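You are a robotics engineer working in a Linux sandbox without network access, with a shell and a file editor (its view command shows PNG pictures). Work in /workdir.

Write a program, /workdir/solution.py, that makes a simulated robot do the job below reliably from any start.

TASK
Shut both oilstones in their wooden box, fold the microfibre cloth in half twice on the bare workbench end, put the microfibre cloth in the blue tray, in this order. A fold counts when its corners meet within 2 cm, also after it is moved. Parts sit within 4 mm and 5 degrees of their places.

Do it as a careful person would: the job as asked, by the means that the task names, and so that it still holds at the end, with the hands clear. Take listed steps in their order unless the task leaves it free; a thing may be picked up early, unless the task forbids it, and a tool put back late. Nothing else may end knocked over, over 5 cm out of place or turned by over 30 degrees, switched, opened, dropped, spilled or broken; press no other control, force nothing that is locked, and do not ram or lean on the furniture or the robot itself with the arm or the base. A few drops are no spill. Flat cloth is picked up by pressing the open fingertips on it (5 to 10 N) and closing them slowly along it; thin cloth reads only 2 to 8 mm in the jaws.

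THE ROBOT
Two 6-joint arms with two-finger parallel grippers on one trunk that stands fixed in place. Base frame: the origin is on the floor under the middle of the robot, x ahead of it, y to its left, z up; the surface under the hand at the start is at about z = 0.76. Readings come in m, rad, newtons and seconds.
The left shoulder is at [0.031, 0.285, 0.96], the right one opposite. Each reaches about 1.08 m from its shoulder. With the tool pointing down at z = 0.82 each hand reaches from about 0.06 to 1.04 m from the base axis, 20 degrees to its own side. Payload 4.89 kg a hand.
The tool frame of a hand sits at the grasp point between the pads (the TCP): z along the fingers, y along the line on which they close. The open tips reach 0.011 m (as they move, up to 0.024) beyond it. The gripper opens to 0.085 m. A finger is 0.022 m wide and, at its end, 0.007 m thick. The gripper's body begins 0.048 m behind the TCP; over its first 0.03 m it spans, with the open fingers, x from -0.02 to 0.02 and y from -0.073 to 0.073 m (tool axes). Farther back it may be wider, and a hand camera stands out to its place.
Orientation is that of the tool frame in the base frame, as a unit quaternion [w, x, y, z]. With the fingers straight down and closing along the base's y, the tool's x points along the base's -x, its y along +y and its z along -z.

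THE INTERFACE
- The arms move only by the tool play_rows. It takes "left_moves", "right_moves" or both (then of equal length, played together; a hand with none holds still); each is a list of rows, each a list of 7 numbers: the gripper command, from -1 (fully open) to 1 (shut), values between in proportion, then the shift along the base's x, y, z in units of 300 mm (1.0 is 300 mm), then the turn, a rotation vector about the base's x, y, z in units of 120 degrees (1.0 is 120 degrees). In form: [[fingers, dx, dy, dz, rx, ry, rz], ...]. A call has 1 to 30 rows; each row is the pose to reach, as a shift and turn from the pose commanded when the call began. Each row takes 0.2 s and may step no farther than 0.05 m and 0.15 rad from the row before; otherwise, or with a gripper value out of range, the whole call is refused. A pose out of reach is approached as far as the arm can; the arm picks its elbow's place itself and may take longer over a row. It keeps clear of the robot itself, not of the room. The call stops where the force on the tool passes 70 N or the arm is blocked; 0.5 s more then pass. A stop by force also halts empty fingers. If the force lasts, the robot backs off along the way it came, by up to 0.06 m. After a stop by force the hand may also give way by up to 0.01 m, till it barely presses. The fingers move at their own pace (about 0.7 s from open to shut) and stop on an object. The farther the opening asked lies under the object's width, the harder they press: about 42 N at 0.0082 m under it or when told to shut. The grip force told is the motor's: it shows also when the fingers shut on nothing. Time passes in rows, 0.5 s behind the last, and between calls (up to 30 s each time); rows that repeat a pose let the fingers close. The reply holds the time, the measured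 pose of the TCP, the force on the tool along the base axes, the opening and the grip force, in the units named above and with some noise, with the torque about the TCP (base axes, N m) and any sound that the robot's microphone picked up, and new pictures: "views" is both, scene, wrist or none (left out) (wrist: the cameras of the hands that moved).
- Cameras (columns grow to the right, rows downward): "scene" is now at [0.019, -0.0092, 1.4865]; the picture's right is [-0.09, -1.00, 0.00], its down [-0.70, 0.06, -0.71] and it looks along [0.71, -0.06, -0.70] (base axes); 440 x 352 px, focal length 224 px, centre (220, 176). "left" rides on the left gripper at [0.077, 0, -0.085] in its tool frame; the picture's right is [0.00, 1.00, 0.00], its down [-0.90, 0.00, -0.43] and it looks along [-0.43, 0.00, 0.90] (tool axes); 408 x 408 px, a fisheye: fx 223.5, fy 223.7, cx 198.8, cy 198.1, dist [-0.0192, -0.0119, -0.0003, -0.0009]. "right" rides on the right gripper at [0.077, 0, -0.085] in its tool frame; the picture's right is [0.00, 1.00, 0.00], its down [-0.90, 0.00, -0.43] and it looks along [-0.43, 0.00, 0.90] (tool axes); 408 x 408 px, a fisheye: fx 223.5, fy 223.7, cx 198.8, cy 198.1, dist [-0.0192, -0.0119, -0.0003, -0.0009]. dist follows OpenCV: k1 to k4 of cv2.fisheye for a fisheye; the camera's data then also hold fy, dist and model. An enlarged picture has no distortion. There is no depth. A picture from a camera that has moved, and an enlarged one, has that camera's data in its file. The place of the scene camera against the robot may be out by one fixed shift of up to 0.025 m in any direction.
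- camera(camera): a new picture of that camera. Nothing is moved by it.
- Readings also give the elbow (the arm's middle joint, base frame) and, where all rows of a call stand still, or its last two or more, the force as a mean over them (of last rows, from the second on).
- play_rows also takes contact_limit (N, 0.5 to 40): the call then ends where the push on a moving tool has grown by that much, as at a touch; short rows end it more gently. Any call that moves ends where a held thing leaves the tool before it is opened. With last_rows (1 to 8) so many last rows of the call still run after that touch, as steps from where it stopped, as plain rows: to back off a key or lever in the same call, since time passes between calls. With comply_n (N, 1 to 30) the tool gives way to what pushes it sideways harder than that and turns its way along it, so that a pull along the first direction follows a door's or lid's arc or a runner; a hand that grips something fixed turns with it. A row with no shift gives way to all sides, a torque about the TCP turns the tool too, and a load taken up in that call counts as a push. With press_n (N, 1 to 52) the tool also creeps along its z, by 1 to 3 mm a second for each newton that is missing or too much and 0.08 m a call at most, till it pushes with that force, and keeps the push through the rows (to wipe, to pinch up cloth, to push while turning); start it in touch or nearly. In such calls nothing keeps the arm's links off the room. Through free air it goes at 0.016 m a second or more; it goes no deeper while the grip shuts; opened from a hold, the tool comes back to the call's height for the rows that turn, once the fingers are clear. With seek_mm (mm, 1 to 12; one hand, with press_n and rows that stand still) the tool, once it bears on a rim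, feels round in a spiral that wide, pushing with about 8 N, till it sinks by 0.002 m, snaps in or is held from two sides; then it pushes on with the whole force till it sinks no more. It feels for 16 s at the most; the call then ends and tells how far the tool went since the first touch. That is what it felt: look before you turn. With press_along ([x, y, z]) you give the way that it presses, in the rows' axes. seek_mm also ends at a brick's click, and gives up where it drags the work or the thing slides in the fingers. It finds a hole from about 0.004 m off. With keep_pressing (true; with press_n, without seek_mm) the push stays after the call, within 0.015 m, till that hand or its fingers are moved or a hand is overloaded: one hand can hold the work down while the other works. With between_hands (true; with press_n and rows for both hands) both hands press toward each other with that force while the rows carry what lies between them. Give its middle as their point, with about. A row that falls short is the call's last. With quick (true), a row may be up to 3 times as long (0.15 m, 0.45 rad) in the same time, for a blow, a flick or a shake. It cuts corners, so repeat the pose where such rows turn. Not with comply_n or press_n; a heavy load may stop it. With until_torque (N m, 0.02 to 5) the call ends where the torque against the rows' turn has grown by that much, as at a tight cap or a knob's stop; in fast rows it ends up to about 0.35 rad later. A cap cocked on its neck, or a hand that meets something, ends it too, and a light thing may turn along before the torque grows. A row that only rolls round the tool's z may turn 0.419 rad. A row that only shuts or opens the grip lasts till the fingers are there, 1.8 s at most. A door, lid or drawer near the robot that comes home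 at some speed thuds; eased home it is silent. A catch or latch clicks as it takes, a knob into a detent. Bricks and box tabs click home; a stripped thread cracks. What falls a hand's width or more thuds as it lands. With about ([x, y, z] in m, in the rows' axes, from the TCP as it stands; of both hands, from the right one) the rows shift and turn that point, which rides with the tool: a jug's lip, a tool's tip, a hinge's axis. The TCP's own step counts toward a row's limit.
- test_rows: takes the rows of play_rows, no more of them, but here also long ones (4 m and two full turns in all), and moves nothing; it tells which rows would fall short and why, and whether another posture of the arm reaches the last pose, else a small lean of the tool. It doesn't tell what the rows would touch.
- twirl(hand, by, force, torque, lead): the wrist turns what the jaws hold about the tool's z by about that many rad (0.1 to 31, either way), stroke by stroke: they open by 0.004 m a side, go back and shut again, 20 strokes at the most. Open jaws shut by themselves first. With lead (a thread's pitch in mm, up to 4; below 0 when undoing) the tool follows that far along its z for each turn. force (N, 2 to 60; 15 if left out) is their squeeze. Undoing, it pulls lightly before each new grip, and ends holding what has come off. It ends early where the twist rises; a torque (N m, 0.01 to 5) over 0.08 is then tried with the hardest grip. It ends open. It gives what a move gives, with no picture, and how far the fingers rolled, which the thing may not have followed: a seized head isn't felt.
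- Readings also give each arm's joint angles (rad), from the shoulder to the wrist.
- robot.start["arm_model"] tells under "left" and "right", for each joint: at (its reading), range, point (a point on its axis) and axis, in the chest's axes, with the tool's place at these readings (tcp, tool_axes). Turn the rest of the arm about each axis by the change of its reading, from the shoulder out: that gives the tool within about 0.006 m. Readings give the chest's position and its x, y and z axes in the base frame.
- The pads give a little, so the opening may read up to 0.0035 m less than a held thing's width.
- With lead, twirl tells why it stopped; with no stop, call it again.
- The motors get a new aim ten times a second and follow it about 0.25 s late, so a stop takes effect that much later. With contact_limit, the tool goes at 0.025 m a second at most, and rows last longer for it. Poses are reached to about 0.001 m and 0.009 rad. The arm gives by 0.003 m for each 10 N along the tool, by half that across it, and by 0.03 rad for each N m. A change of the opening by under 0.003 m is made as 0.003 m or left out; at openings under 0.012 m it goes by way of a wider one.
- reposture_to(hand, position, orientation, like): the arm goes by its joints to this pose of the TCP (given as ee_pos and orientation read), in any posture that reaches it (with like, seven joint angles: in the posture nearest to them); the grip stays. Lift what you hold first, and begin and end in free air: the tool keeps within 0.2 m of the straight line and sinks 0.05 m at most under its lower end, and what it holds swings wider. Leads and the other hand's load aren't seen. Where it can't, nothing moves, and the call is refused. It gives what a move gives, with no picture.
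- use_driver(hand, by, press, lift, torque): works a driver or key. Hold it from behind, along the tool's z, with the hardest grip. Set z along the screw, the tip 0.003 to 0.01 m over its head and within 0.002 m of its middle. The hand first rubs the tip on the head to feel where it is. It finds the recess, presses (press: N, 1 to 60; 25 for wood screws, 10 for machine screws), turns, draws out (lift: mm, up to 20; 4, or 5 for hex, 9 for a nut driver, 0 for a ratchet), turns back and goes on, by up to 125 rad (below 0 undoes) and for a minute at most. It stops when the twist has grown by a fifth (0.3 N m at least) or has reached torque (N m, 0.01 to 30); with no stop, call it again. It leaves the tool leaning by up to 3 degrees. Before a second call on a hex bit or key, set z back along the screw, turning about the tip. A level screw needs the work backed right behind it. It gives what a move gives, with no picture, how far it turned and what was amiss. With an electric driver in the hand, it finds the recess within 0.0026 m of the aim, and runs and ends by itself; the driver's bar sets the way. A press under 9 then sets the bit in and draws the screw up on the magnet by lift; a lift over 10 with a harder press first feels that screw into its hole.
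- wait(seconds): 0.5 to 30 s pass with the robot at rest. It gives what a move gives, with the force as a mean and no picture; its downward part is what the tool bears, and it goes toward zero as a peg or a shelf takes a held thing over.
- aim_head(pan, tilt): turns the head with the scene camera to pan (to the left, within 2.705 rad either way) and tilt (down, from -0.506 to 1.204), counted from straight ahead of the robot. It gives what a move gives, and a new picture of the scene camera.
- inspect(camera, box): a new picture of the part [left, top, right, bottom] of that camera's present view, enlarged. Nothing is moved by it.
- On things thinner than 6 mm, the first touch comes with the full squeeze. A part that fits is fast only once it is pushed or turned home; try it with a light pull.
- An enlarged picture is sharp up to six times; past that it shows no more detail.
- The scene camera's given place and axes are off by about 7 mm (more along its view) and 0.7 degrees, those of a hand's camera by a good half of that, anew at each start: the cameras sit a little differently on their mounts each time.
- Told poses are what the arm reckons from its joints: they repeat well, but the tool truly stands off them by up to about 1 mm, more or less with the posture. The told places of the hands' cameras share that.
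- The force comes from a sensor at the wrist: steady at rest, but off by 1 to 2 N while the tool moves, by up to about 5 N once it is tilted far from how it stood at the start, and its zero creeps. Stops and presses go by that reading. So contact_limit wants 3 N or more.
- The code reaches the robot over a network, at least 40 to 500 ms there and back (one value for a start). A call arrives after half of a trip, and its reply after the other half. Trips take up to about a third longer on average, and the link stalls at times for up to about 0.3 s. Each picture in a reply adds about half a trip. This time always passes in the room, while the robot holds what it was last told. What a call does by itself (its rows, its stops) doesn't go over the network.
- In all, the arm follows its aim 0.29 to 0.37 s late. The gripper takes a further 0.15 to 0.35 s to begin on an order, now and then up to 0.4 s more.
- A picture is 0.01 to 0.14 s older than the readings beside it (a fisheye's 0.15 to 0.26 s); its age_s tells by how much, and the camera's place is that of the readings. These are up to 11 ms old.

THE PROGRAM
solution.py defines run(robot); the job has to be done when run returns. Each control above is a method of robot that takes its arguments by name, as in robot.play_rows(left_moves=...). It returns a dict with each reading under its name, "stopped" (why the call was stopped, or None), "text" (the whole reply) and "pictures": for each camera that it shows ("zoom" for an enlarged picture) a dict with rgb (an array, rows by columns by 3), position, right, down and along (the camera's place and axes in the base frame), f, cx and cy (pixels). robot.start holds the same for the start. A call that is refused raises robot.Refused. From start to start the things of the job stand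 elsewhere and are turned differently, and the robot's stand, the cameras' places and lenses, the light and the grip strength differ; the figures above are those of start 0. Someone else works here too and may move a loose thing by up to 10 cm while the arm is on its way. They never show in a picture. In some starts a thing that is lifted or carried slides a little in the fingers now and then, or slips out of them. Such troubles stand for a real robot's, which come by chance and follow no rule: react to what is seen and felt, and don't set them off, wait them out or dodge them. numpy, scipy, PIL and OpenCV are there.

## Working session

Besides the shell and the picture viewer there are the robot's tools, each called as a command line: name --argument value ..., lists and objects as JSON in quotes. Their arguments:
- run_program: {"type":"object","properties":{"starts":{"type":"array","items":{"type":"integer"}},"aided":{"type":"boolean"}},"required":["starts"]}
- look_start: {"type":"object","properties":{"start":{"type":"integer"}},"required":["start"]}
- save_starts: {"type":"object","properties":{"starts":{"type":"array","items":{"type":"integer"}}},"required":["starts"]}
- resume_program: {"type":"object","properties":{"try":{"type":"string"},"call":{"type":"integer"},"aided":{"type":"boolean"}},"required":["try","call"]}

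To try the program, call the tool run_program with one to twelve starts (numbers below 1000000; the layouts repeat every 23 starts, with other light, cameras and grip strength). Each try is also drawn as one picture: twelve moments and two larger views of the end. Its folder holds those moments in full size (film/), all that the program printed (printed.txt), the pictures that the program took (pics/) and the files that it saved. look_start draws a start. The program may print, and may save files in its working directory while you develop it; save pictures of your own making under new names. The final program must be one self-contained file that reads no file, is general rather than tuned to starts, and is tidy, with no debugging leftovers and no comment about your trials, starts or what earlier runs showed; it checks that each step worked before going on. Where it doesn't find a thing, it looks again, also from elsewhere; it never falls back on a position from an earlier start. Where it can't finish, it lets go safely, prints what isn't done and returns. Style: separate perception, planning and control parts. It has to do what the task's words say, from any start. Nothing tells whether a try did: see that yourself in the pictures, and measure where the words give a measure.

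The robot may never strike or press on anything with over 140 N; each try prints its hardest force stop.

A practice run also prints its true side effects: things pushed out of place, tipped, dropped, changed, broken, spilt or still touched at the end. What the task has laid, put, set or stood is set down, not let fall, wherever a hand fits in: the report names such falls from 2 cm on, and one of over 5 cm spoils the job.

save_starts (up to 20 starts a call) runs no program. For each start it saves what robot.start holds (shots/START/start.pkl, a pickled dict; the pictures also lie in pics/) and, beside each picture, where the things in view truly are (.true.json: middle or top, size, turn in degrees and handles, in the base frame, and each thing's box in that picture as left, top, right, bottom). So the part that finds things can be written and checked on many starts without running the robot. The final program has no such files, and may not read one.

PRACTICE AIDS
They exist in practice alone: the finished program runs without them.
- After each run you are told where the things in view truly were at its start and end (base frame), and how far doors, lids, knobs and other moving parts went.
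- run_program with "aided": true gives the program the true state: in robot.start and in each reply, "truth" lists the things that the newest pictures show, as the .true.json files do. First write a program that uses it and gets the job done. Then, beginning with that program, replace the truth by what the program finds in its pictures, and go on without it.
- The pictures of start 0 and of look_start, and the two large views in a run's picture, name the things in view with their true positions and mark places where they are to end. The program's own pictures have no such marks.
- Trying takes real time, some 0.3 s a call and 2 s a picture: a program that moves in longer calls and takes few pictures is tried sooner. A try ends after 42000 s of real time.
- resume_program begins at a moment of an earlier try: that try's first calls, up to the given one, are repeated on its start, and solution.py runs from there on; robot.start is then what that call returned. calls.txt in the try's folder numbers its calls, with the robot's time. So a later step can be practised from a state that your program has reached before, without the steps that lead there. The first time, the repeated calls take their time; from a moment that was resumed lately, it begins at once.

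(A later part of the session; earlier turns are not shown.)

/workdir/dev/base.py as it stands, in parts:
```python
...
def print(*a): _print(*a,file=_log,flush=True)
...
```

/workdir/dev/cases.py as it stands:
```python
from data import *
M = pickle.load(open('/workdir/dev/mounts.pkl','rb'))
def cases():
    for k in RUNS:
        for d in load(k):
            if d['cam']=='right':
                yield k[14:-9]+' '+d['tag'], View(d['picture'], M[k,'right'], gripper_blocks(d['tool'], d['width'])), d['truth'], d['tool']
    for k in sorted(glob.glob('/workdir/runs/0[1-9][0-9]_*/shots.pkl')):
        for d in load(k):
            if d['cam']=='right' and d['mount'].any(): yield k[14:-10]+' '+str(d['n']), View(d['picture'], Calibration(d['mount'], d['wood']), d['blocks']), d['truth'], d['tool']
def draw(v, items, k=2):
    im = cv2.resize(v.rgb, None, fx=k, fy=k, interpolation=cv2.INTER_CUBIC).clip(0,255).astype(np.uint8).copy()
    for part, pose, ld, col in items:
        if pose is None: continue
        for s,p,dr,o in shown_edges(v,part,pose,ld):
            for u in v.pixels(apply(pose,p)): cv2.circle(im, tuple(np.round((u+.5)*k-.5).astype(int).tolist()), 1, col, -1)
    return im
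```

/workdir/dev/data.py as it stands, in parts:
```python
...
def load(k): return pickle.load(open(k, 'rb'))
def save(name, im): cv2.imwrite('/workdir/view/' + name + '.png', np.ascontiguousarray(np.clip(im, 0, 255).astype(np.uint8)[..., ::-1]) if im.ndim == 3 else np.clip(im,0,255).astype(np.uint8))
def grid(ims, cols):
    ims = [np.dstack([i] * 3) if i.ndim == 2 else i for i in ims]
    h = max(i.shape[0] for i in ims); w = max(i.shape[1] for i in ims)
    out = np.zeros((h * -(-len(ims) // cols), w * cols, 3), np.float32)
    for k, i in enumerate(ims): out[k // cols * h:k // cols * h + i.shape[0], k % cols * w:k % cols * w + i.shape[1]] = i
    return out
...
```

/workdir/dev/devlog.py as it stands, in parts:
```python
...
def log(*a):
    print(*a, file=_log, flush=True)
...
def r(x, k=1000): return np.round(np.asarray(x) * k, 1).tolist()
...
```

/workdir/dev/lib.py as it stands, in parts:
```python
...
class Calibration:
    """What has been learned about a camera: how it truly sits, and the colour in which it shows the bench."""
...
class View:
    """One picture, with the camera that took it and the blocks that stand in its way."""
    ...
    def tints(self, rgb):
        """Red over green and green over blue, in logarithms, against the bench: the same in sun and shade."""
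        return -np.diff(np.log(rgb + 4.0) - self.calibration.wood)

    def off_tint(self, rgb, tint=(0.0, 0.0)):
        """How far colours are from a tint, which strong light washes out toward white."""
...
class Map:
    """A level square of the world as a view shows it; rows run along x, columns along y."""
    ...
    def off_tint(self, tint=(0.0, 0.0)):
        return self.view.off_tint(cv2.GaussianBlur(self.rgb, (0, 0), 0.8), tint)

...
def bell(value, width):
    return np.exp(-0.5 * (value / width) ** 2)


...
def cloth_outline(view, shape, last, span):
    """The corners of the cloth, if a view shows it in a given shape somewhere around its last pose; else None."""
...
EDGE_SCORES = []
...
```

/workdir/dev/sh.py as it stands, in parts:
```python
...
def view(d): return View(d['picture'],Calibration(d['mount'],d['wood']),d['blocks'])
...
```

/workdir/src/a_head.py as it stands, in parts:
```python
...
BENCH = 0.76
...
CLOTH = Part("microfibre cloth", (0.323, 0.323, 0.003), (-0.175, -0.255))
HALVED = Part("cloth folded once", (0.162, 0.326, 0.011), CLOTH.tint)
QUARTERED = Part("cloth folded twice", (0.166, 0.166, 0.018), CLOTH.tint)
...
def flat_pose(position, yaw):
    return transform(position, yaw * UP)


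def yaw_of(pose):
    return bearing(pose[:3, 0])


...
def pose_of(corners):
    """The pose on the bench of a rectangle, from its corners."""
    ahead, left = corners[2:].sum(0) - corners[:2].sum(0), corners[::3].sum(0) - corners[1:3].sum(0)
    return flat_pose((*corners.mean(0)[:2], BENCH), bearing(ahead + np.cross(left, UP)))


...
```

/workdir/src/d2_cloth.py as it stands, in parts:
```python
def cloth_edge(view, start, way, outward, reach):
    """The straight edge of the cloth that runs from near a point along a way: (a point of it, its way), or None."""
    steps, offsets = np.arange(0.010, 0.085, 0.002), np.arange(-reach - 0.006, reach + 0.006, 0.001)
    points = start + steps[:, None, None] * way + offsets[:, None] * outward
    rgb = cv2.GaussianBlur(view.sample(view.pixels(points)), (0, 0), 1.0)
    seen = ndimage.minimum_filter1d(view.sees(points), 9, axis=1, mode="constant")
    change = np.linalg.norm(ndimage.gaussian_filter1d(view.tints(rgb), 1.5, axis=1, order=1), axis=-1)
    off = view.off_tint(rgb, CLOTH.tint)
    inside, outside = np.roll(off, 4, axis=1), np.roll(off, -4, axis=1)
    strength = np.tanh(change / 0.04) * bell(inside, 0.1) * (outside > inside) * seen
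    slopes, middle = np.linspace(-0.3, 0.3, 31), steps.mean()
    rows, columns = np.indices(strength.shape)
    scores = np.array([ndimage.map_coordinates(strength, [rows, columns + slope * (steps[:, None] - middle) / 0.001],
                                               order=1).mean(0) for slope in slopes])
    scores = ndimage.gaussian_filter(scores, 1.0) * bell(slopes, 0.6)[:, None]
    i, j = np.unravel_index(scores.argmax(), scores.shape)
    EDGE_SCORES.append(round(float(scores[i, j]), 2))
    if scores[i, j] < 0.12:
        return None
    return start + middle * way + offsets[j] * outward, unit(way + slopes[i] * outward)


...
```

run_program --starts '[0,12,16,7,18,3,5,9]' --aided true

```text
start 0: the program ran to its end; ended at 327 s after 141 calls; force stops 0; side effects: none; picture: runs/019_start0/film.png
truly, at the start (base frame, m): wooden box middle [0.885, -0.12, 0.769], turned 80.0 degrees; long oilstone middle [0.643, -0.265, 0.776], turned -89.0 degrees; short oilstone middle [0.644, -0.368, 0.776], turned -89.0 degrees; wooden lid middle [0.743, -0.312, 0.775], turned -93.0 degrees; microfibre cloth middle [0.773, 0.162, 0.763], its own corners [[0.605, 0.329, 0.763], [0.608, 0.005, 0.764], [0.931, 0.002, 0.763], [0.927, 0.325, 0.765]], 100% lying open; bare workbench end top [0.71, -0.04, 0.76], turned -90.0 degrees; hone tray top [0.693, -0.316, 0.764], turned -91.0 degrees; blue tray middle [0.693, -0.316, 0.77], turned -91.0 degrees
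truly, at the end (base frame, m): wooden box middle [0.886, -0.12, 0.769], turned 80.0 degrees; wooden lid middle [0.886, -0.12, 0.789], turned -100.0 degrees; microfibre cloth middle [0.687, -0.315, 0.777], its own corners [[0.77, -0.236, 0.774], [0.772, -0.241, 0.781], [0.771, -0.25, 0.789], [0.766, -0.242, 0.767]], 26% lying open; bare workbench end top [0.71, -0.04, 0.76], turned -90.0 degrees; hone tray top [0.693, -0.316, 0.764], turned -91.0 degrees; blue tray middle [0.693, -0.316, 0.77], turned -91.0 degrees; charger clip jaw middle [0.81, 0.419, 0.772], turned to -0.0 degrees (shut 0.0, open 22.0); charger clip middle [0.811, 0.417, 0.766], turned -80.0 degrees; charger lead middle [0.782, 0.533, 0.786]
truly, parts that move: charger clip jaw turns from 0 (shut) to 22 (open) degrees: -0 at the start, -0 to -0 on the way, -0 at the end

start 12: the program ran to its end; ended at 320 s after 171 calls; force stops 0; side effects: none; picture: runs/019_start12/film.png
truly, at the start (base frame, m): wooden box middle [0.897, -0.137, 0.769], turned -12.0 degrees; long oilstone middle [0.875, -0.343, 0.776], turned -168.0 degrees; short oilstone middle [0.774, -0.363, 0.776], turned -168.0 degrees; wooden lid middle [0.848, -0.45, 0.775], turned -172.0 degrees; microfibre cloth middle [0.805, 0.072, 0.763], its own corners [[0.63, 0.232, 0.763], [0.647, -0.091, 0.764], [0.97, -0.081, 0.763], [0.953, 0.241, 0.765]], 100% lying open; bare workbench end top [0.76, -0.14, 0.76], turned -90.0 degrees; hone tray top [0.835, -0.401, 0.764], turned -170.0 degrees; charger clip jaw middle [0.86, 0.32, 0.772], turned to -0.0 degrees (shut 0.0, open 22.0); blue tray middle [0.835, -0.401, 0.77], turned -170.0 degrees; charger clip middle [0.861, 0.317, 0.766], turned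 -80.0 degrees; charger lead middle [0.832, 0.433, 0.786]
truly, at the end (base frame, m): wooden box middle [0.898, -0.137, 0.769], turned -12.0 degrees; wooden lid middle [0.897, -0.137, 0.789], turned 167.0 degrees; microfibre cloth middle [0.836, -0.412, 0.777], its own corners [[0.905, -0.321, 0.775], [0.906, -0.322, 0.783], [0.904, -0.332, 0.788], [0.907, -0.329, 0.768]], 26% lying open; bare workbench end top [0.76, -0.14, 0.76], turned -90.0 degrees; hone tray top [0.835, -0.401, 0.764], turned -170.0 degrees; charger lead middle [0.832, 0.433, 0.786]; old water pump middle [0.765, 0.611, 0.84], turned -90.0 degrees; blue tray middle [0.835, -0.401, 0.77], turned -170.0 degrees
truly, parts that move: charger clip jaw turns from 0 (shut) to 22 (open) degrees: -0 at the start, -0 to -0 on the way, -0 at the end

start 16: the program ran to its end; ended at 279 s after 133 calls; force stops 0; side effects: none; picture: runs/019_start16/film.png
truly, at the start (base frame, m): wooden box middle [0.935, -0.193, 0.769], turned -68.0 degrees; long oilstone middle [0.944, -0.47, 0.776], turned 93.0 degrees; short oilstone middle [0.94, -0.368, 0.776], turned 93.0 degrees; wooden lid middle [0.843, -0.428, 0.775], turned 89.0 degrees; microfibre cloth middle [0.796, 0.084, 0.763], its own corners [[0.617, 0.239, 0.763], [0.642, -0.084, 0.764], [0.965, -0.064, 0.763], [0.939, 0.257, 0.765]], 100% lying open; bare workbench end top [0.81, -0.14, 0.76], turned -90.0 degrees; hone tray top [0.893, -0.422, 0.764], turned 91.0 degrees
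truly, at the end (base frame, m): wooden box middle [0.935, -0.193, 0.769], turned -68.0 degrees; wooden lid middle [0.935, -0.192, 0.789], turned -67.0 degrees; microfibre cloth middle [0.9, -0.428, 0.777], its own corners [[0.844, -0.332, 0.774], [0.836, -0.333, 0.779], [0.847, -0.336, 0.787], [0.84, -0.338, 0.768]], 26% lying open; bare workbench end top [0.81, -0.14, 0.76], turned -90.0 degrees; hone tray top [0.893, -0.422, 0.764], turned 91.0 degrees
truly, parts that move: charger clip jaw turns from 0 (shut) to 22 (open) degrees: -0 at the start, -0 to -0 on the way, -0 at the end

start 7: the program ran to its end; ended at 264 s after 129 calls; force stops 0; side effects: none; picture: runs/019_start7/film.png
truly, at the start (base frame, m): wooden box middle [0.938, -0.178, 0.769], turned -102.0 degrees; long oilstone middle [0.658, -0.265, 0.776], turned -88.0 degrees; short oilstone middle [0.66, -0.368, 0.776], turned -88.0 degrees; wooden lid middle [0.758, -0.31, 0.775], turned -92.0 degrees; microfibre cloth middle [0.837, 0.182, 0.763], its own corners [[0.659, 0.338, 0.763], [0.682, 0.016, 0.764], [1.005, 0.032, 0.763], [0.982, 0.354, 0.765]], 100% lying open; bare workbench end top [0.76, -0.04, 0.76], turned -90.0 degrees; hone tray top [0.708, -0.315, 0.764], turned -90.0 degrees; blue tray middle [0.708, -0.315, 0.77], turned -90.0 degrees
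truly, at the end (base frame, m): wooden box middle [0.938, -0.178, 0.769], turned -102.0 degrees; wooden lid middle [0.939, -0.179, 0.789], turned -102.0 degrees; microfibre cloth middle [0.707, -0.324, 0.777], its own corners [[0.794, -0.25, 0.776], [0.793, -0.248, 0.783], [0.789, -0.261, 0.787], [0.787, -0.254, 0.767]], 26% lying open; bare workbench end top [0.76, -0.04, 0.76], turned -90.0 degrees; hone tray top [0.708, -0.315, 0.764], turned -90.0 degrees; blue tray middle [0.708, -0.315, 0.77], turned -90.0 degrees
truly, parts that move: charger clip jaw turns from 0 (shut) to 22 (open) degrees: -0 at the start, -0 to -0 on the way, -0 at the end

start 18: the program ran to its end; ended at 330 s after 148 calls; force stops 0; side effects: none; picture: runs/019_start18/film.png
truly, at the start (base frame, m): wooden box middle [0.917, -0.09, 0.769], turned -66.0 degrees; long oilstone middle [0.594, -0.373, 0.776], turned 6.0 degrees; short oilstone middle [0.696, -0.363, 0.776], turned 6.0 degrees; wooden lid middle [0.631, -0.269, 0.775], turned 2.0 degrees; microfibre cloth middle [0.76, 0.159, 0.763], its own corners [[0.551, 0.269, 0.763], [0.649, -0.039, 0.764], [0.958, 0.053, 0.763], [0.86, 0.36, 0.765]], 100% lying open; bare workbench end top [0.71, -0.04, 0.76], turned -90.0 degrees; hone tray top [0.64, -0.319, 0.764], turned 4.0 degrees; blue tray middle [0.64, -0.319, 0.77], turned 4.0 degrees
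truly, at the end (base frame, m): wooden box middle [0.917, -0.091, 0.769], turned -66.0 degrees; wooden lid middle [0.918, -0.091, 0.789], turned -67.0 degrees; microfibre cloth middle [0.638, -0.331, 0.777], its own corners [[0.717, -0.246, 0.77], [0.716, -0.248, 0.782], [0.714, -0.26, 0.789], [0.707, -0.25, 0.767]], 26% lying open; bare workbench end top [0.71, -0.04, 0.76], turned -90.0 degrees; hone tray top [0.64, -0.319, 0.764], turned 4.0 degrees; blue tray middle [0.64, -0.319, 0.77], turned 4.0 degrees; charger clip jaw middle [0.81, 0.419, 0.772], turned to -0.0 degrees (shut 0.0, open 22.0); charger clip middle [0.811, 0.417, 0.766], turned -80.0 degrees; charger lead middle [0.782, 0.533, 0.786]
truly, parts that move: charger clip jaw turns from 0 (shut) to 22 (open) degrees: -0 at the start, -0 to -0 on the way, -0 at the end

start 3: the program ran to its end; ended at 291 s after 138 calls; force stops 0; side effects: none; picture: runs/019_start3/film.png
truly, at the start (base frame, m): wooden box middle [0.828, -0.281, 0.769], turned -92.0 degrees; long oilstone middle [0.664, -0.276, 0.776], turned 171.0 degrees; short oilstone middle [0.563, -0.259, 0.776], turned 171.0 degrees; wooden lid middle [0.601, -0.366, 0.775], turned 167.0 degrees; microfibre cloth middle [0.664, 0.077, 0.763], its own corners [[0.493, 0.241, 0.763], [0.502, -0.082, 0.764], [0.825, -0.08, 0.763], [0.816, 0.243, 0.765]], 100% lying open; bare workbench end top [0.66, -0.09, 0.76], turned -90.0 degrees; hone tray top [0.606, -0.316, 0.764], turned 169.0 degrees; blue tray middle [0.606, -0.316, 0.77], turned 169.0 degrees; charger clip jaw middle [0.76, 0.369, 0.772], turned to -0.0 degrees (shut 0.0, open 22.0); charger clip middle [0.761, 0.367, 0.766], turned -80.0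 degrees; charger lead middle [0.732, 0.483, 0.786]; old battery charger middle [0.848, 0.474, 0.827], turned -80.0 degrees
truly, at the end (base frame, m): wooden box middle [0.829, -0.281, 0.769], turned -92.0 degrees; wooden lid middle [0.83, -0.281, 0.789], turned -92.0 degrees; microfibre cloth middle [0.604, -0.327, 0.777], its own corners [[0.699, -0.266, 0.776], [0.7, -0.266, 0.783], [0.699, -0.277, 0.789], [0.696, -0.271, 0.768]], 27% lying open; bare workbench end top [0.66, -0.09, 0.76], turned -90.0 degrees; hone tray top [0.606, -0.316, 0.764], turned 169.0 degrees; blue tray middle [0.606, -0.316, 0.77], turned 169.0 degrees; charger clip jaw middle [0.76, 0.369, 0.772], turned to -0.0 degrees (shut 0.0, open 22.0); charger lead middle [0.732, 0.483, 0.786]; charger clip middle [0.761, 0.367, 0.766], turned -80.0 degrees; old water pump middle [0.665, 0.661, 0.84], turned -90.0 degrees; old battery charger middle [0.848, 0.474, 0.827], turned -80.0 degrees
truly, parts that move: charger clip jaw turns from 0 (shut) to 22 (open) degrees: -0 at the start, -0 to -0 on the way, -0 at the end

start 5: the program ran to its end; ended at 279 s after 135 calls; force stops 0; side effects: none; picture: runs/019_start5/film.png
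truly, at the start (base frame, m): wooden box middle [0.873, -0.029, 0.769], turned -7.0 degrees; long oilstone middle [0.6, -0.264, 0.776], turned -91.0 degrees; short oilstone middle [0.597, -0.367, 0.776], turned -91.0 degrees; wooden lid middle [0.698, -0.314, 0.775], turned -95.0 degrees; microfibre cloth middle [0.727, 0.191, 0.763], its own corners [[0.556, 0.355, 0.763], [0.565, 0.031, 0.764], [0.888, 0.034, 0.763], [0.879, 0.357, 0.765]], 100% lying open; bare workbench end top [0.71, -0.04, 0.76], turned -90.0 degrees; hone tray top [0.648, -0.317, 0.764], turned -93.0 degrees; blue tray middle [0.648, -0.317, 0.77], turned -93.0 degrees; charger clip jaw middle [0.81, 0.419, 0.772], turned to -0.0 degrees (shut 0.0, open 22.0); charger clip middle [0.811, 0.417, 0.766], turned -80.0 degrees
truly, at the end (base frame, m): wooden box middle [0.873, -0.029, 0.769], turned -7.0 degrees; wooden lid middle [0.874, -0.028, 0.789], turned 173.0 degrees; microfibre cloth middle [0.642, -0.329, 0.777], its own corners [[0.727, -0.255, 0.774], [0.729, -0.254, 0.782], [0.728, -0.262, 0.788], [0.723, -0.259, 0.768]], 26% lying open; bare workbench end top [0.71, -0.04, 0.76], turned -90.0 degrees; hone tray top [0.648, -0.317, 0.764], turned -93.0 degrees; blue tray middle [0.648, -0.317, 0.77], turned -93.0 degrees; charger clip jaw middle [0.81, 0.419, 0.772], turned to -0.0 degrees (shut 0.0, open 22.0); charger clip middle [0.811, 0.417, 0.766], turned -80.0 degrees; charger lead middle [0.782, 0.533, 0.786]
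truly, parts that move: charger clip jaw turns from 0 (shut) to 22 (open) degrees: -0 at the start, -0 to -0 on the way, -0 at the end

start 9: the program ran to its end; ended at 264 s after 131 calls; force stops 0; side effects: none; picture: runs/019_start9/film.png
truly, at the start (base frame, m): wooden box middle [0.888, -0.106, 0.769], turned 10.0 degrees; long oilstone middle [0.651, -0.276, 0.776], turned -88.0 degrees; short oilstone middle [0.654, -0.379, 0.776], turned -88.0 degrees; wooden lid middle [0.751, -0.32, 0.775], turned -92.0 degrees; microfibre cloth middle [0.825, 0.169, 0.763], its own corners [[0.667, 0.345, 0.763], [0.651, 0.022, 0.764], [0.974, 0.0, 0.763], [0.989, 0.323, 0.765]], 100% lying open; bare workbench end top [0.76, -0.04, 0.76], turned -90.0 degrees; hone tray top [0.701, -0.326, 0.764], turned -90.0 degrees; blue tray middle [0.701, -0.326, 0.77], turned -90.0 degrees
truly, at the end (base frame, m): wooden box middle [0.889, -0.106, 0.769], turned 10.0 degrees; wooden lid middle [0.889, -0.105, 0.789], turned -170.0 degrees; microfibre cloth middle [0.699, -0.333, 0.777], its own corners [[0.779, -0.25, 0.774], [0.774, -0.247, 0.778], [0.771, -0.256, 0.788], [0.773, -0.253, 0.767]], 26% lying open; bare workbench end top [0.76, -0.04, 0.76], turned -90.0 degrees; hone tray top [0.701, -0.326, 0.764], turned -90.0 degrees; blue tray middle [0.701, -0.326, 0.77], turned -90.0 degrees
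truly, parts that move: charger clip jaw turns from 0 (shut) to 22 (open) degrees: -0 at the start, -0 to -0 on the way, -0 at the end
```

```bash
cd /workdir; cat > dev/sum.sh <<'EOF'
#!/bin/bash
# troubles and fold results of a run
for d in /workdir/runs/$1_start*; do echo "== $(basename $d) $(grep -h DONE $d/log.txt)"
grep -E "TROUBLE|EXCEPTION|STOP|TEXT|MISS| None" $d/log.txt | grep -v "TRUE None" | grep -v "ERR None" | cut -c1-${2:-150}
grep outline $d/log.txt | sed -E 's/outline (cloth )?//; s/\(\[\[.*sides., //; s/\(.scores., //; s/\(.TRUE., \[\[.*\]\], / /' ; done
EOF
chmod +x dev/sum.sh; dev/sum.sh 019
```

```text
== 019_start0 DONE 326.4
microfibre cloth [326.1, 325.5, 324.7, 326.4]) (0.5, 0.72))  [322, 323, 324, 323, 461, 451])
folded once [326.9, 162.5, 326.0, 160.8]) (0.47, 0.76))  [7, 9, 321, 323, 330, 314])
folded twice [162.2, 170.3, 164.9, 164.3]) (0.63, 0.85))  [7, 8, 4, 5, 12, 5])
folded twice [161.0, 171.3, 166.1, 164.5]) (0.51, 0.82))  [7, 8, 4, 5, 12, 5])
folded twice [167.8, 201.3, 177.3, 168.1]) (0.13, 0.79))  [8, 10, 5, 10, 15, 6])
folded twice [171.9, 194.3, 190.1, 180.4]) (0.46, 0.8))  [7, 9, 5, 9, 14, 6])
== 019_start12 DONE 319.6
  STOP 23 stopped in row 7 (right hand): the held thing left the tool; the commanded pose is now the measured one
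TROUBLE the long oilstone was lost or held up on its way
  STOP 88 stopped in row 5 (right hand): the held thing left the tool; the commanded pose is now the measured one
TROUBLE the wooden lid was lost or held up on its way
microfibre cloth [324.9, 326.3, 324.8, 328.3]) (0.59, 0.73))  [323, 323, 323, 322, 462, 451])
folded once [327.0, 164.0, 327.9, 156.1]) (0.53, 0.75))  [8, 11, 322, 323, 331, 313])
folded twice [161.9, 170.3, 164.9, 160.0]) (0.69, 0.81))  [9, 9, 2, 5, 8, 8])
folded twice [161.9, 171.7, 164.4, 160.9]) (0.66, 0.81))  [9, 9, 2, 5, 8, 8])
folded twice [195.6, 178.0, 168.5, 171.1]) (0.4, 0.85))  [8, 10, 1, 4, 11, 7])
== 019_start16 DONE 278.7
microfibre cloth [325.4, 326.7, 326.9, 328.1]) (0.59, 0.8))  [322, 323, 323, 322, 461, 452])
folded once [327.5, 164.8, 326.7, 162.9]) (0.61, 0.81))  [8, 10, 321, 323, 331, 313])
folded twice [165.3, 169.0, 166.9, 160.6]) (0.66, 0.77))  [7, 9, 10, 7, 6, 16])
folded twice [165.2, 171.9, 168.0, 159.8]) (0.71, 0.79))  [7, 9, 10, 7, 6, 16])
folded twice [164.0, 169.8, 171.2, 169.8]) (0.73, 0.88))  [7, 11, 8, 7, 5, 6])
== 019_start18 DONE 329.4
  STOP 65 stopped in row 5 (right hand): the held thing left the tool; the commanded pose is now the measured one
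TROUBLE the wooden lid was lost or held up on its way
microfibre cloth [325.6, 328.3, 324.6, 327.2]) (0.62, 0.77))  [322, 322, 323, 322, 460, 451])
folded once [328.3, 163.6, 326.4, 162.9]) (0.69, 0.75))  [7, 8, 321, 322, 328, 315])
folded twice [160.9, 166.8, 163.0, 159.7]) (0.73, 0.79))  [9, 10, 2, 3, 11, 7])
folded twice [161.9, 167.0, 163.0, 158.8]) (0.7, 0.78))  [9, 10, 2, 3, 11, 7])
folded twice [166.2, 172.1, 171.7, 169.0]) (0.73, 0.89))  [10, 12, 2, 12, 14, 9])
== 019_start3 DONE 290.7
TROUBLE the fingers did not get hold of the short oilstone
microfibre cloth [324.9, 326.5, 322.3, 325.8]) (0.58, 0.74))  [323, 323, 323, 323, 461, 451])
folded once [326.7, 161.4, 325.2, 159.7]) (0.62, 0.77))  [6, 8, 321, 323, 329, 315])
folded twice [162.8, 171.2, 166.9, 160.9]) (0.53, 0.8))  [6, 9, 1, 5, 10, 6])
folded twice [161.0, 170.4, 168.8, 163.0]) (0.37, 0.81))  [6, 9, 1, 5, 10, 6])
folded twice [168.6, 171.9, 173.8, 170.7]) (0.66, 0.82))  [5, 11, 1, 6, 11, 6])
== 019_start5 DONE 279.4
microfibre cloth [326.8, 327.0, 326.9, 328.4]) (0.55, 0.76))  [323, 323, 324, 323, 461, 452])
folded once [331.2, 163.3, 327.3, 164.0]) (0.52, 0.78))  [6, 9, 320, 323, 329, 314])
folded twice [162.8, 172.0, 165.2, 165.6]) (0.55, 0.78))  [7, 8, 2, 3, 7, 8])
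folded twice [164.9, 174.3, 165.3, 166.7]) (0.49, 0.76))  [7, 8, 2, 3, 7, 8])
folded twice [165.8, 173.3, 174.3, 169.6]) (0.59, 0.79))  [5, 8, 2, 5, 7, 7])
== 019_start7 DONE 264.0
microfibre cloth [327.1, 329.4, 325.6, 327.7]) (0.65, 0.75))  [323, 323, 322, 322, 461, 451])
folded once [330.4, 164.8, 325.8, 161.7]) (0.68, 0.77))  [5, 9, 321, 323, 327, 316])
folded twice [160.2, 166.9, 167.1, 158.8]) (0.7, 0.79))  [7, 13, 4, 4, 11, 9])
folded twice [161.2, 169.1, 168.8, 160.8]) (0.69, 0.79))  [7, 13, 4, 4, 11, 9])
folded twice [164.2, 169.8, 169.4, 171.3]) (0.66, 0.83))  [8, 13, 2, 7, 12, 8])
== 019_start9 DONE 264.0
microfibre cloth [326.9, 328.1, 326.8, 328.1]) (0.55, 0.76))  [322, 323, 323, 323, 461, 452])
folded once [328.7, 164.3, 326.1, 165.1]) (0.64, 0.74))  [7, 10, 321, 323, 330, 314])
folded twice [161.5, 170.3, 164.6, 161.2]) (0.66, 0.78))  [7, 8, 5, 6, 10, 9])
folded twice [164.9, 172.9, 164.2, 160.0]) (0.68, 0.81))  [7, 8, 5, 6, 10, 9])
folded twice [163.8, 171.8, 173.3, 169.5]) (0.64, 0.88))  [6, 9, 5, 3, 10, 6])
```

```bash
cd /workdir && sed -n '/FOLD2/,$p' runs/019_start0/log.txt | cut -c1-200; grep -B6 -A6 TROUBLE runs/019_start3/log.txt | cut -c1-160; cd dev; cat > t_cl3.py <<'EOF'
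from cases import *
import sys
ims=[]
for k in sorted(glob.glob(f'/workdir/runs/{sys.argv[1]}/shots.pkl')):
    S=load(k)
    for d in S[-int(sys.argv[2]):]:
        K=np.array(d['truth'][CLOTH.name]['own_corners']); c=np.array(d['truth'][CLOTH.name]['centre'])
        if d['tool'][2,3]<.9: continue
        v=View(d['picture'],Calibration(d['mount'],d['wood']),d['blocks']); lib.EDGE_SCORES.clear()
        C=cloth_outline(v,QUARTERED,flat_pose(c,0),.4)
        A=Map(v,c,BENCH+.018,.32,.001); im=A.rgb.clip(0,255).astype(np.uint8).copy()
        if C is not None:
            cv2.polylines(im,[np.round((C-A.origin)[:,1::-1]*1000).astype(np.int32)],True,(255,0,0),1)
            print(k[18:-10],d['n'],r(np.linalg.norm(C-np.roll(C,-1,0),axis=1)),min(lib.EDGE_SCORES))
        ims.append(im[::-1,::-1])
save('out',grid(ims[:20],5))
EOF
python t_cl3.py '019_start*' 1 > /dev/null; cp ../view/out.png ../view/a.png;  python t_cl3.py '019_start0' 6; python - <<'EOF'
import cv2,numpy as np
a=cv2.imread('/workdir/view/a.png'); b=cv2.imread('/workdir/view/out.png'); cv2.imwrite('/workdir/view/out.png',np.vstack([a,b]))
EOF
```

```text
FOLD2 109
[111 right t=256.0]
spot wooden box 0.75 0.0 [885.3, -119.7, 760.0] 80.2 0.0 moved 0.3 ERR ([-0.7, 0.3, 0.0], 0.2, 0) 
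[113 right t=260.6]
spot blue tray 0.83 0.0 [693.7, -316.7, 760.0] -0.6 0.0 moved 0.4 ERR ([0.7, -0.7, 0.0], 0.4, 0) 
[115 right t=265.6]
outline cloth folded twice ([[605.2, 320.0], [611.7, 159.1], [783.0, 160.3], [769.6, 325.9]], 'sides', [161.0, 171.3, 166.1, 164.5]) ('scores', (0.51, 0.82)) ('TRUE', [[765, 325, 11], [767, 321, 18], 
in tray [[-94.9, 635.8], [-86.8, 475.0], [84.5, 477.8], [69.4, 643.3]]
  touch right 11.6
[119 right t=273.3]
  sight right 1 ([609.6, 168.1], [-2.1, 8.9], 'ERR', []) ('scores', (0.71, 0.84))
  pinched [10.8]
  carried [10.4]
[126 right t=297.4]
spot blue tray 0.78 0.0 [693.3, -316.7, 760.0] -0.4 0.0 moved 0.4 ERR ([0.3, -0.7, 0.0], 0.6, 0) 
[128 right t=299.8]
outline cloth folded twice ([[782.0, -251.4], [614.8, -236.6], [599.4, -437.4], [775.8, -419.3]], 'sides', [167.8, 201.3, 177.3, 168.1]) ('scores', (0.13, 0.79)) ('TRUE', [[775, -248, 15], [776, -253,
in tray [[88.2, 66.0], [-79.1, 79.5], [-93.0, -121.4], [83.2, -102.0]]
  touch right 16.2
[132 right t=306.4]
  sight right 1 ([615.2, -230.9], [0.4, 5.6], 'ERR', []) ('scores', (0.75, 0.81))
  pinched [8.4]
  carried [8.0]
[138 right t=320.4]
spot blue tray 0.85 0.0 [693.6, -316.8, 760.0] -0.6 0.0 moved 0.2 ERR ([0.6, -0.8, 0.0], 0.4, 0) 
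[140 right t=322.8]
outline cloth folded twice ([[601.7, -387.6], [772.6, -406.5], [777.8, -212.3], [587.8, -207.8]], 'sides', [171.9, 194.3, 190.1, 180.4]) ('scores', (0.46, 0.8)) ('TRUE', [[770, -236, 14], [772, -241, 
in tray [[-91.1, -71.7], [79.9, -89.0], [83.2, 105.3], [-106.8, 108.0]]
DONE 326.4
[33 right t=67.0]
spot blue tray 0.83 0.0 [605.9, -316.7, 760.0] 79.2 0.0 moved 0.4 ERR ([-0.1, -0.7, 0.0], 0.2, 0) 
spot short oilstone 0.81 0.0 [562.6, -258.6, 764.0] 170.9 0.0 moved 81.3 ERR ([-0.4, 0.4, 0.0], -0.1, 0) 
[35 right t=69.9]
spot short oilstone 0.83 0.1 [562.5, -258.5, 764.0] 171.4 0.0 moved 0.1 ERR ([-0.5, 0.5, 0.0], 0.4, 0) 
take short oilstone lean 0.0 yaws [-8.6, 87.8] spare 150.8
TROUBLE the fingers did not get hold of the short oilstone
[42 right t=82.1]
spot blue tray 0.83 0.0 [606.0, -316.4, 760.0] 79.3 0.0 moved 0.3 ERR ([-0.0, -0.4, 0.0], 0.3, 0) 
spot short oilstone 0.73 0.0 [620.9, -278.1, 764.0] 173.6 0.0 moved 61.6 ERR ([0.9, 0.9, 0.0], 0.5, 0) 
[44 right t=85.5]
spot short oilstone 0.78 0.1 [619.9, -278.4, 764.0] 172.8 0.0 moved 1.0 ERR ([-0.1, 0.6, 0.0], -0.3, 0) 
take short oilstone lean 0.0 yaws [-7.3, 87.8] spare 150.8
start0 126 [203.4, 174.4, 168.8, 168.1] 0.15
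start0 128 [202.5, 175.4, 168.4, 167.9] 0.17
start0 138 [180.6, 170.0, 193.9, 166.1] 0.44
start0 140 [180.7, 172.0, 194.6, 190.1] 0.46
```

View /workdir/view/out.png

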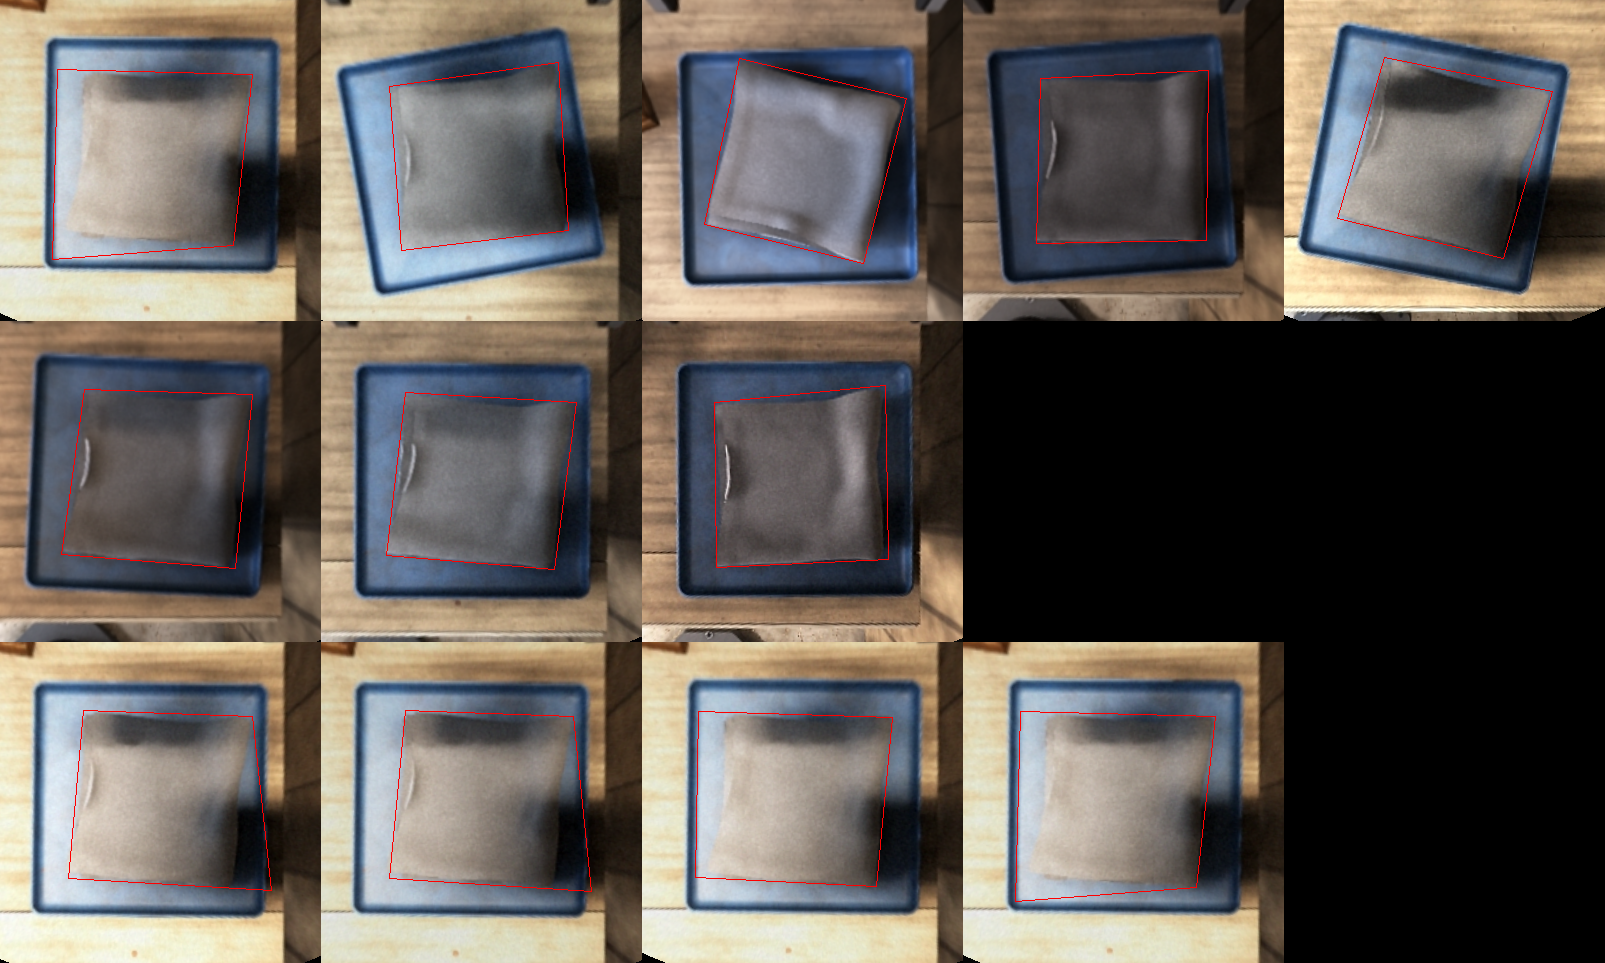

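```bash
cd /workdir && cat > dev/t_cl4.py <<'EOF'
from cases import *
import sys
rows=[]
for k in sorted(glob.glob('/workdir/runs/0[12][0-9]_*/shots.pkl')):
    for d in load(k):
        if d['cam']=='scene' or not d['mount'].any() or CLOTH.name not in d['truth'] or d['tool'][2,3]<.93: continue
        t=d['truth'][CLOTH.name]; K=np.array(t['own_corners']); c=np.array(t['centre'])
        if np.linalg.norm((d['tool'][:3,3]-c)[:2])>.13: continue
        shape=CLOTH if np.linalg.norm(K[0]-K[3])>.3 else HALVED if np.linalg.norm(K[0]-K[1])>.3 else QUARTERED
        if shape is CLOTH and d['cam']!='left': continue
        v=View(d['picture'],Calibration(d['mount'],d['wood']),d['blocks']); lib.EDGE_SCORES.clear()
        C=cloth_outline(v,shape,flat_pose(c,0),.4)
        tag=shape.name+(' tray' if c[1]<-.2 else '')
        if C is None: print('NONE',k[14:-10],d['n'],tag,lib.EDGE_SCORES[-4:]); continue
        sides=np.linalg.norm(C-np.roll(C,-1,0),axis=1)-np.array(shape.size)[[1,0,1,0]]
        rows.append((tag,sides,min(lib.EDGE_SCORES),np.linalg.norm((C.mean(0)-c)[:2])))
        if abs(sides).max()>.013: print(k[14:-10],d['n'],tag,r(sides),min(lib.EDGE_SCORES))
for tag in sorted({x[0] for x in rows}):
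    R=[x for x in rows if x[0]==tag]
    print(tag,len(R),'mean',r(np.mean([x[1] for x in R],0)),'max',r(np.max([abs(x[1]) for x in R],0)),'score',np.percentile([x[2] for x in R],[0,10,50]).round(2),'centre',r(max(x[3] for x in R)))
EOF
cd dev; python t_cl4.py; cd ..; python - <<'EOF'
p='src/d2_cloth.py'; s=open(p).read()
a=s.index("    change = np.linalg"); b=s.index("    slopes, middle")
s=s[:a]+'''    tints, off = view.tints(rgb), view.off_tint(rgb, CLOTH.tint)
    change = np.linalg.norm(ndimage.gaussian_filter1d(tints, 1.5, axis=1, order=1), axis=-1)
    strayed = np.linalg.norm(tints - np.roll(tints, 14, axis=1), axis=-1) * (offsets > offsets[14])
    inside, outside = np.roll(off + 0.5 * np.maximum.accumulate(strayed, axis=1), 4, axis=1), np.roll(off, -4, axis=1)
    strength = np.tanh(change / 0.03) * bell(inside, 0.1) * (outside > np.roll(off, 4, axis=1)) * seen
'''+s[b:]
open('/tmp/d2_alt.py','w').write(s)
EOF
cp src/d2_cloth.py /tmp/d2_old.py; cp /tmp/d2_alt.py src/d2_cloth.py; cd dev; echo ALT; python t_cl4.py
```

```text
019_start0 126 cloth folded twice tray [37.4, 8.4, 2.8, 2.1] 0.15
019_start0 128 cloth folded twice tray [36.5, 9.4, 2.4, 1.9] 0.17
019_start0 138 cloth folded twice tray [14.6, 4.0, 27.9, 0.1] 0.44
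019_start0 140 cloth folded twice tray [14.7, 6.0, 28.6, 24.1] 0.46
019_start12 168 cloth folded twice tray [14.3, 2.6, 3.3, 29.5] 0.4
cloth folded once 10 mean [2.7, 1.1, -0.4, -0.7] max [4.6, 3.0, 4.4, 5.9] score [0.48 0.5  0.63] centre 3.0
cloth folded twice 20 mean [-3.1, 4.6, 0.6, -4.0] max [5.7, 8.5, 5.1, 7.2] score [0.37 0.5  0.68] centre 7.2
cloth folded twice tray 20 mean [9.0, 5.7, 6.6, 3.4] max [37.4, 9.4, 28.6, 29.5] score [0.15 0.38 0.65] centre 12.4
microfibre cloth 36 mean [2.9, 3.7, 3.2, 4.7] max [5.3, 7.1, 12.6, 6.3] score [0.31 0.5  0.61] centre 8.5
ALT
019_start0 138 cloth folded twice tray [20.1, 3.8, 3.2, -0.2] 0.41
019_start0 140 cloth folded twice tray [20.6, 5.7, 3.4, -1.0] 0.45
cloth folded once 10 mean [2.5, 1.0, -0.4, -0.7] max [4.6, 3.0, 4.4, 5.9] score [0.56 0.57 0.73] centre 3.0
cloth folded twice 20 mean [-3.0, 4.4, 0.1, -3.9] max [5.7, 7.3, 5.1, 7.2] score [0.32 0.51 0.71] centre 7.5
cloth folded twice tray 20 mean [4.5, 5.1, 4.2, 0.3] max [20.6, 8.2, 7.3, 5.8] score [0.19 0.39 0.48] centre 6.5
microfibre cloth 36 mean [2.9, 3.6, 3.0, 4.6] max [5.3, 7.1, 10.8, 7.1] score [0.36 0.6  0.68] centre 8.3
```

```bash
cd /workdir && cat > dev/t_off.py <<'EOF'
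from data import *
import re,ast
for k in sorted(glob.glob(f'/workdir/runs/{sys.argv[1]}_*/log.txt')):
    o=k[18:-8].ljust(10); seen=set()
    L=[l for l in open(k) if l.startswith('outline') and 'TRUE' in l and 'sides' in l]
    for n,l in enumerate(L):
        K=np.array(ast.literal_eval(re.search(r"'TRUE', (\[\[.*?\]\])",l).group(1)),float)[:,:2]
        C=np.array(ast.literal_eval(re.search(r"\((\[\[.*?\]\]), 'sides'",l).group(1)))
        P=pose_of(np.c_[C,np.zeros(4)]/1000); R=P[:2,:2]
        if np.linalg.norm(K[0]-K[3])>100: continue
        if np.linalg.norm(K[0]-K[1])>100:
            if 1 not in seen: o+=f" F1 {np.round((K[0]-K[3])@R).astype(int).tolist()} {np.round((K[1]-K[2])@R).astype(int).tolist()}".ljust(24); seen.add(1)
        elif 2 not in seen or n==len(L)-1:
            seen.add(2)
            v=(K[3]-C.mean(0))@R; q=int(np.round((np.arctan2(v[1],v[0])-np.pi/4)/(np.pi/2))); R=flat_pose((0,0,0),yaw_of(P)+q*np.pi/2)[:2,:2]
            o+=f" | {np.round((K[:3]-K[3])@R).astype(int).tolist()} max {max(np.linalg.norm(a-b) for a in K for b in K):.0f}".ljust(42)
    print(o)
EOF
cd dev; python t_off.py 019
```

```text
start0     F1 [0, 7] [3, 9]        | [[3, 7], [5, 3], [3, -5]] max 12        | [[4, 6], [6, 1], [5, -8]] max 14       
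start12    F1 [-3, 8] [7, 9]       | [[-1, 9], [1, 9], [-5, 1]] max 9        | [[-1, 8], [0, 7], [-3, -3]] max 11     
start16    F1 [3, 8] [5, 10]       | [[5, 5], [2, 16], [-1, 7]] max 16       | [[7, -2], [4, 5], [4, -6]] max 11      
start18    F1 [5, 6] [4, 7]        | [[7, 6], [5, 6], [1, -3]] max 11        | [[10, 4], [9, 2], [7, -10]] max 14     
start3     F1 [0, 6] [1, 8]        | [[2, 6], [3, 6], [3, -4]] max 10        | [[2, 6], [3, 6], [4, -5]] max 11       
start5     F1 [-1, 6] [3, 9]       | [[2, 7], [5, 8], [3, 0]] max 9          | [[4, 4], [6, 6], [5, -3]] max 8        
start7     F1 [4, 5] [7, 6]        | [[5, 5], [2, 9], [-2, -4]] max 13       | [[7, 5], [5, 7], [3, -7]] max 14       
start9     F1 [2, 7] [5, 9]        | [[4, 6], [-1, 9], [-6, 2]] max 11       | [[6, 3], [1, 6], [-2, -3]] max 10      
```

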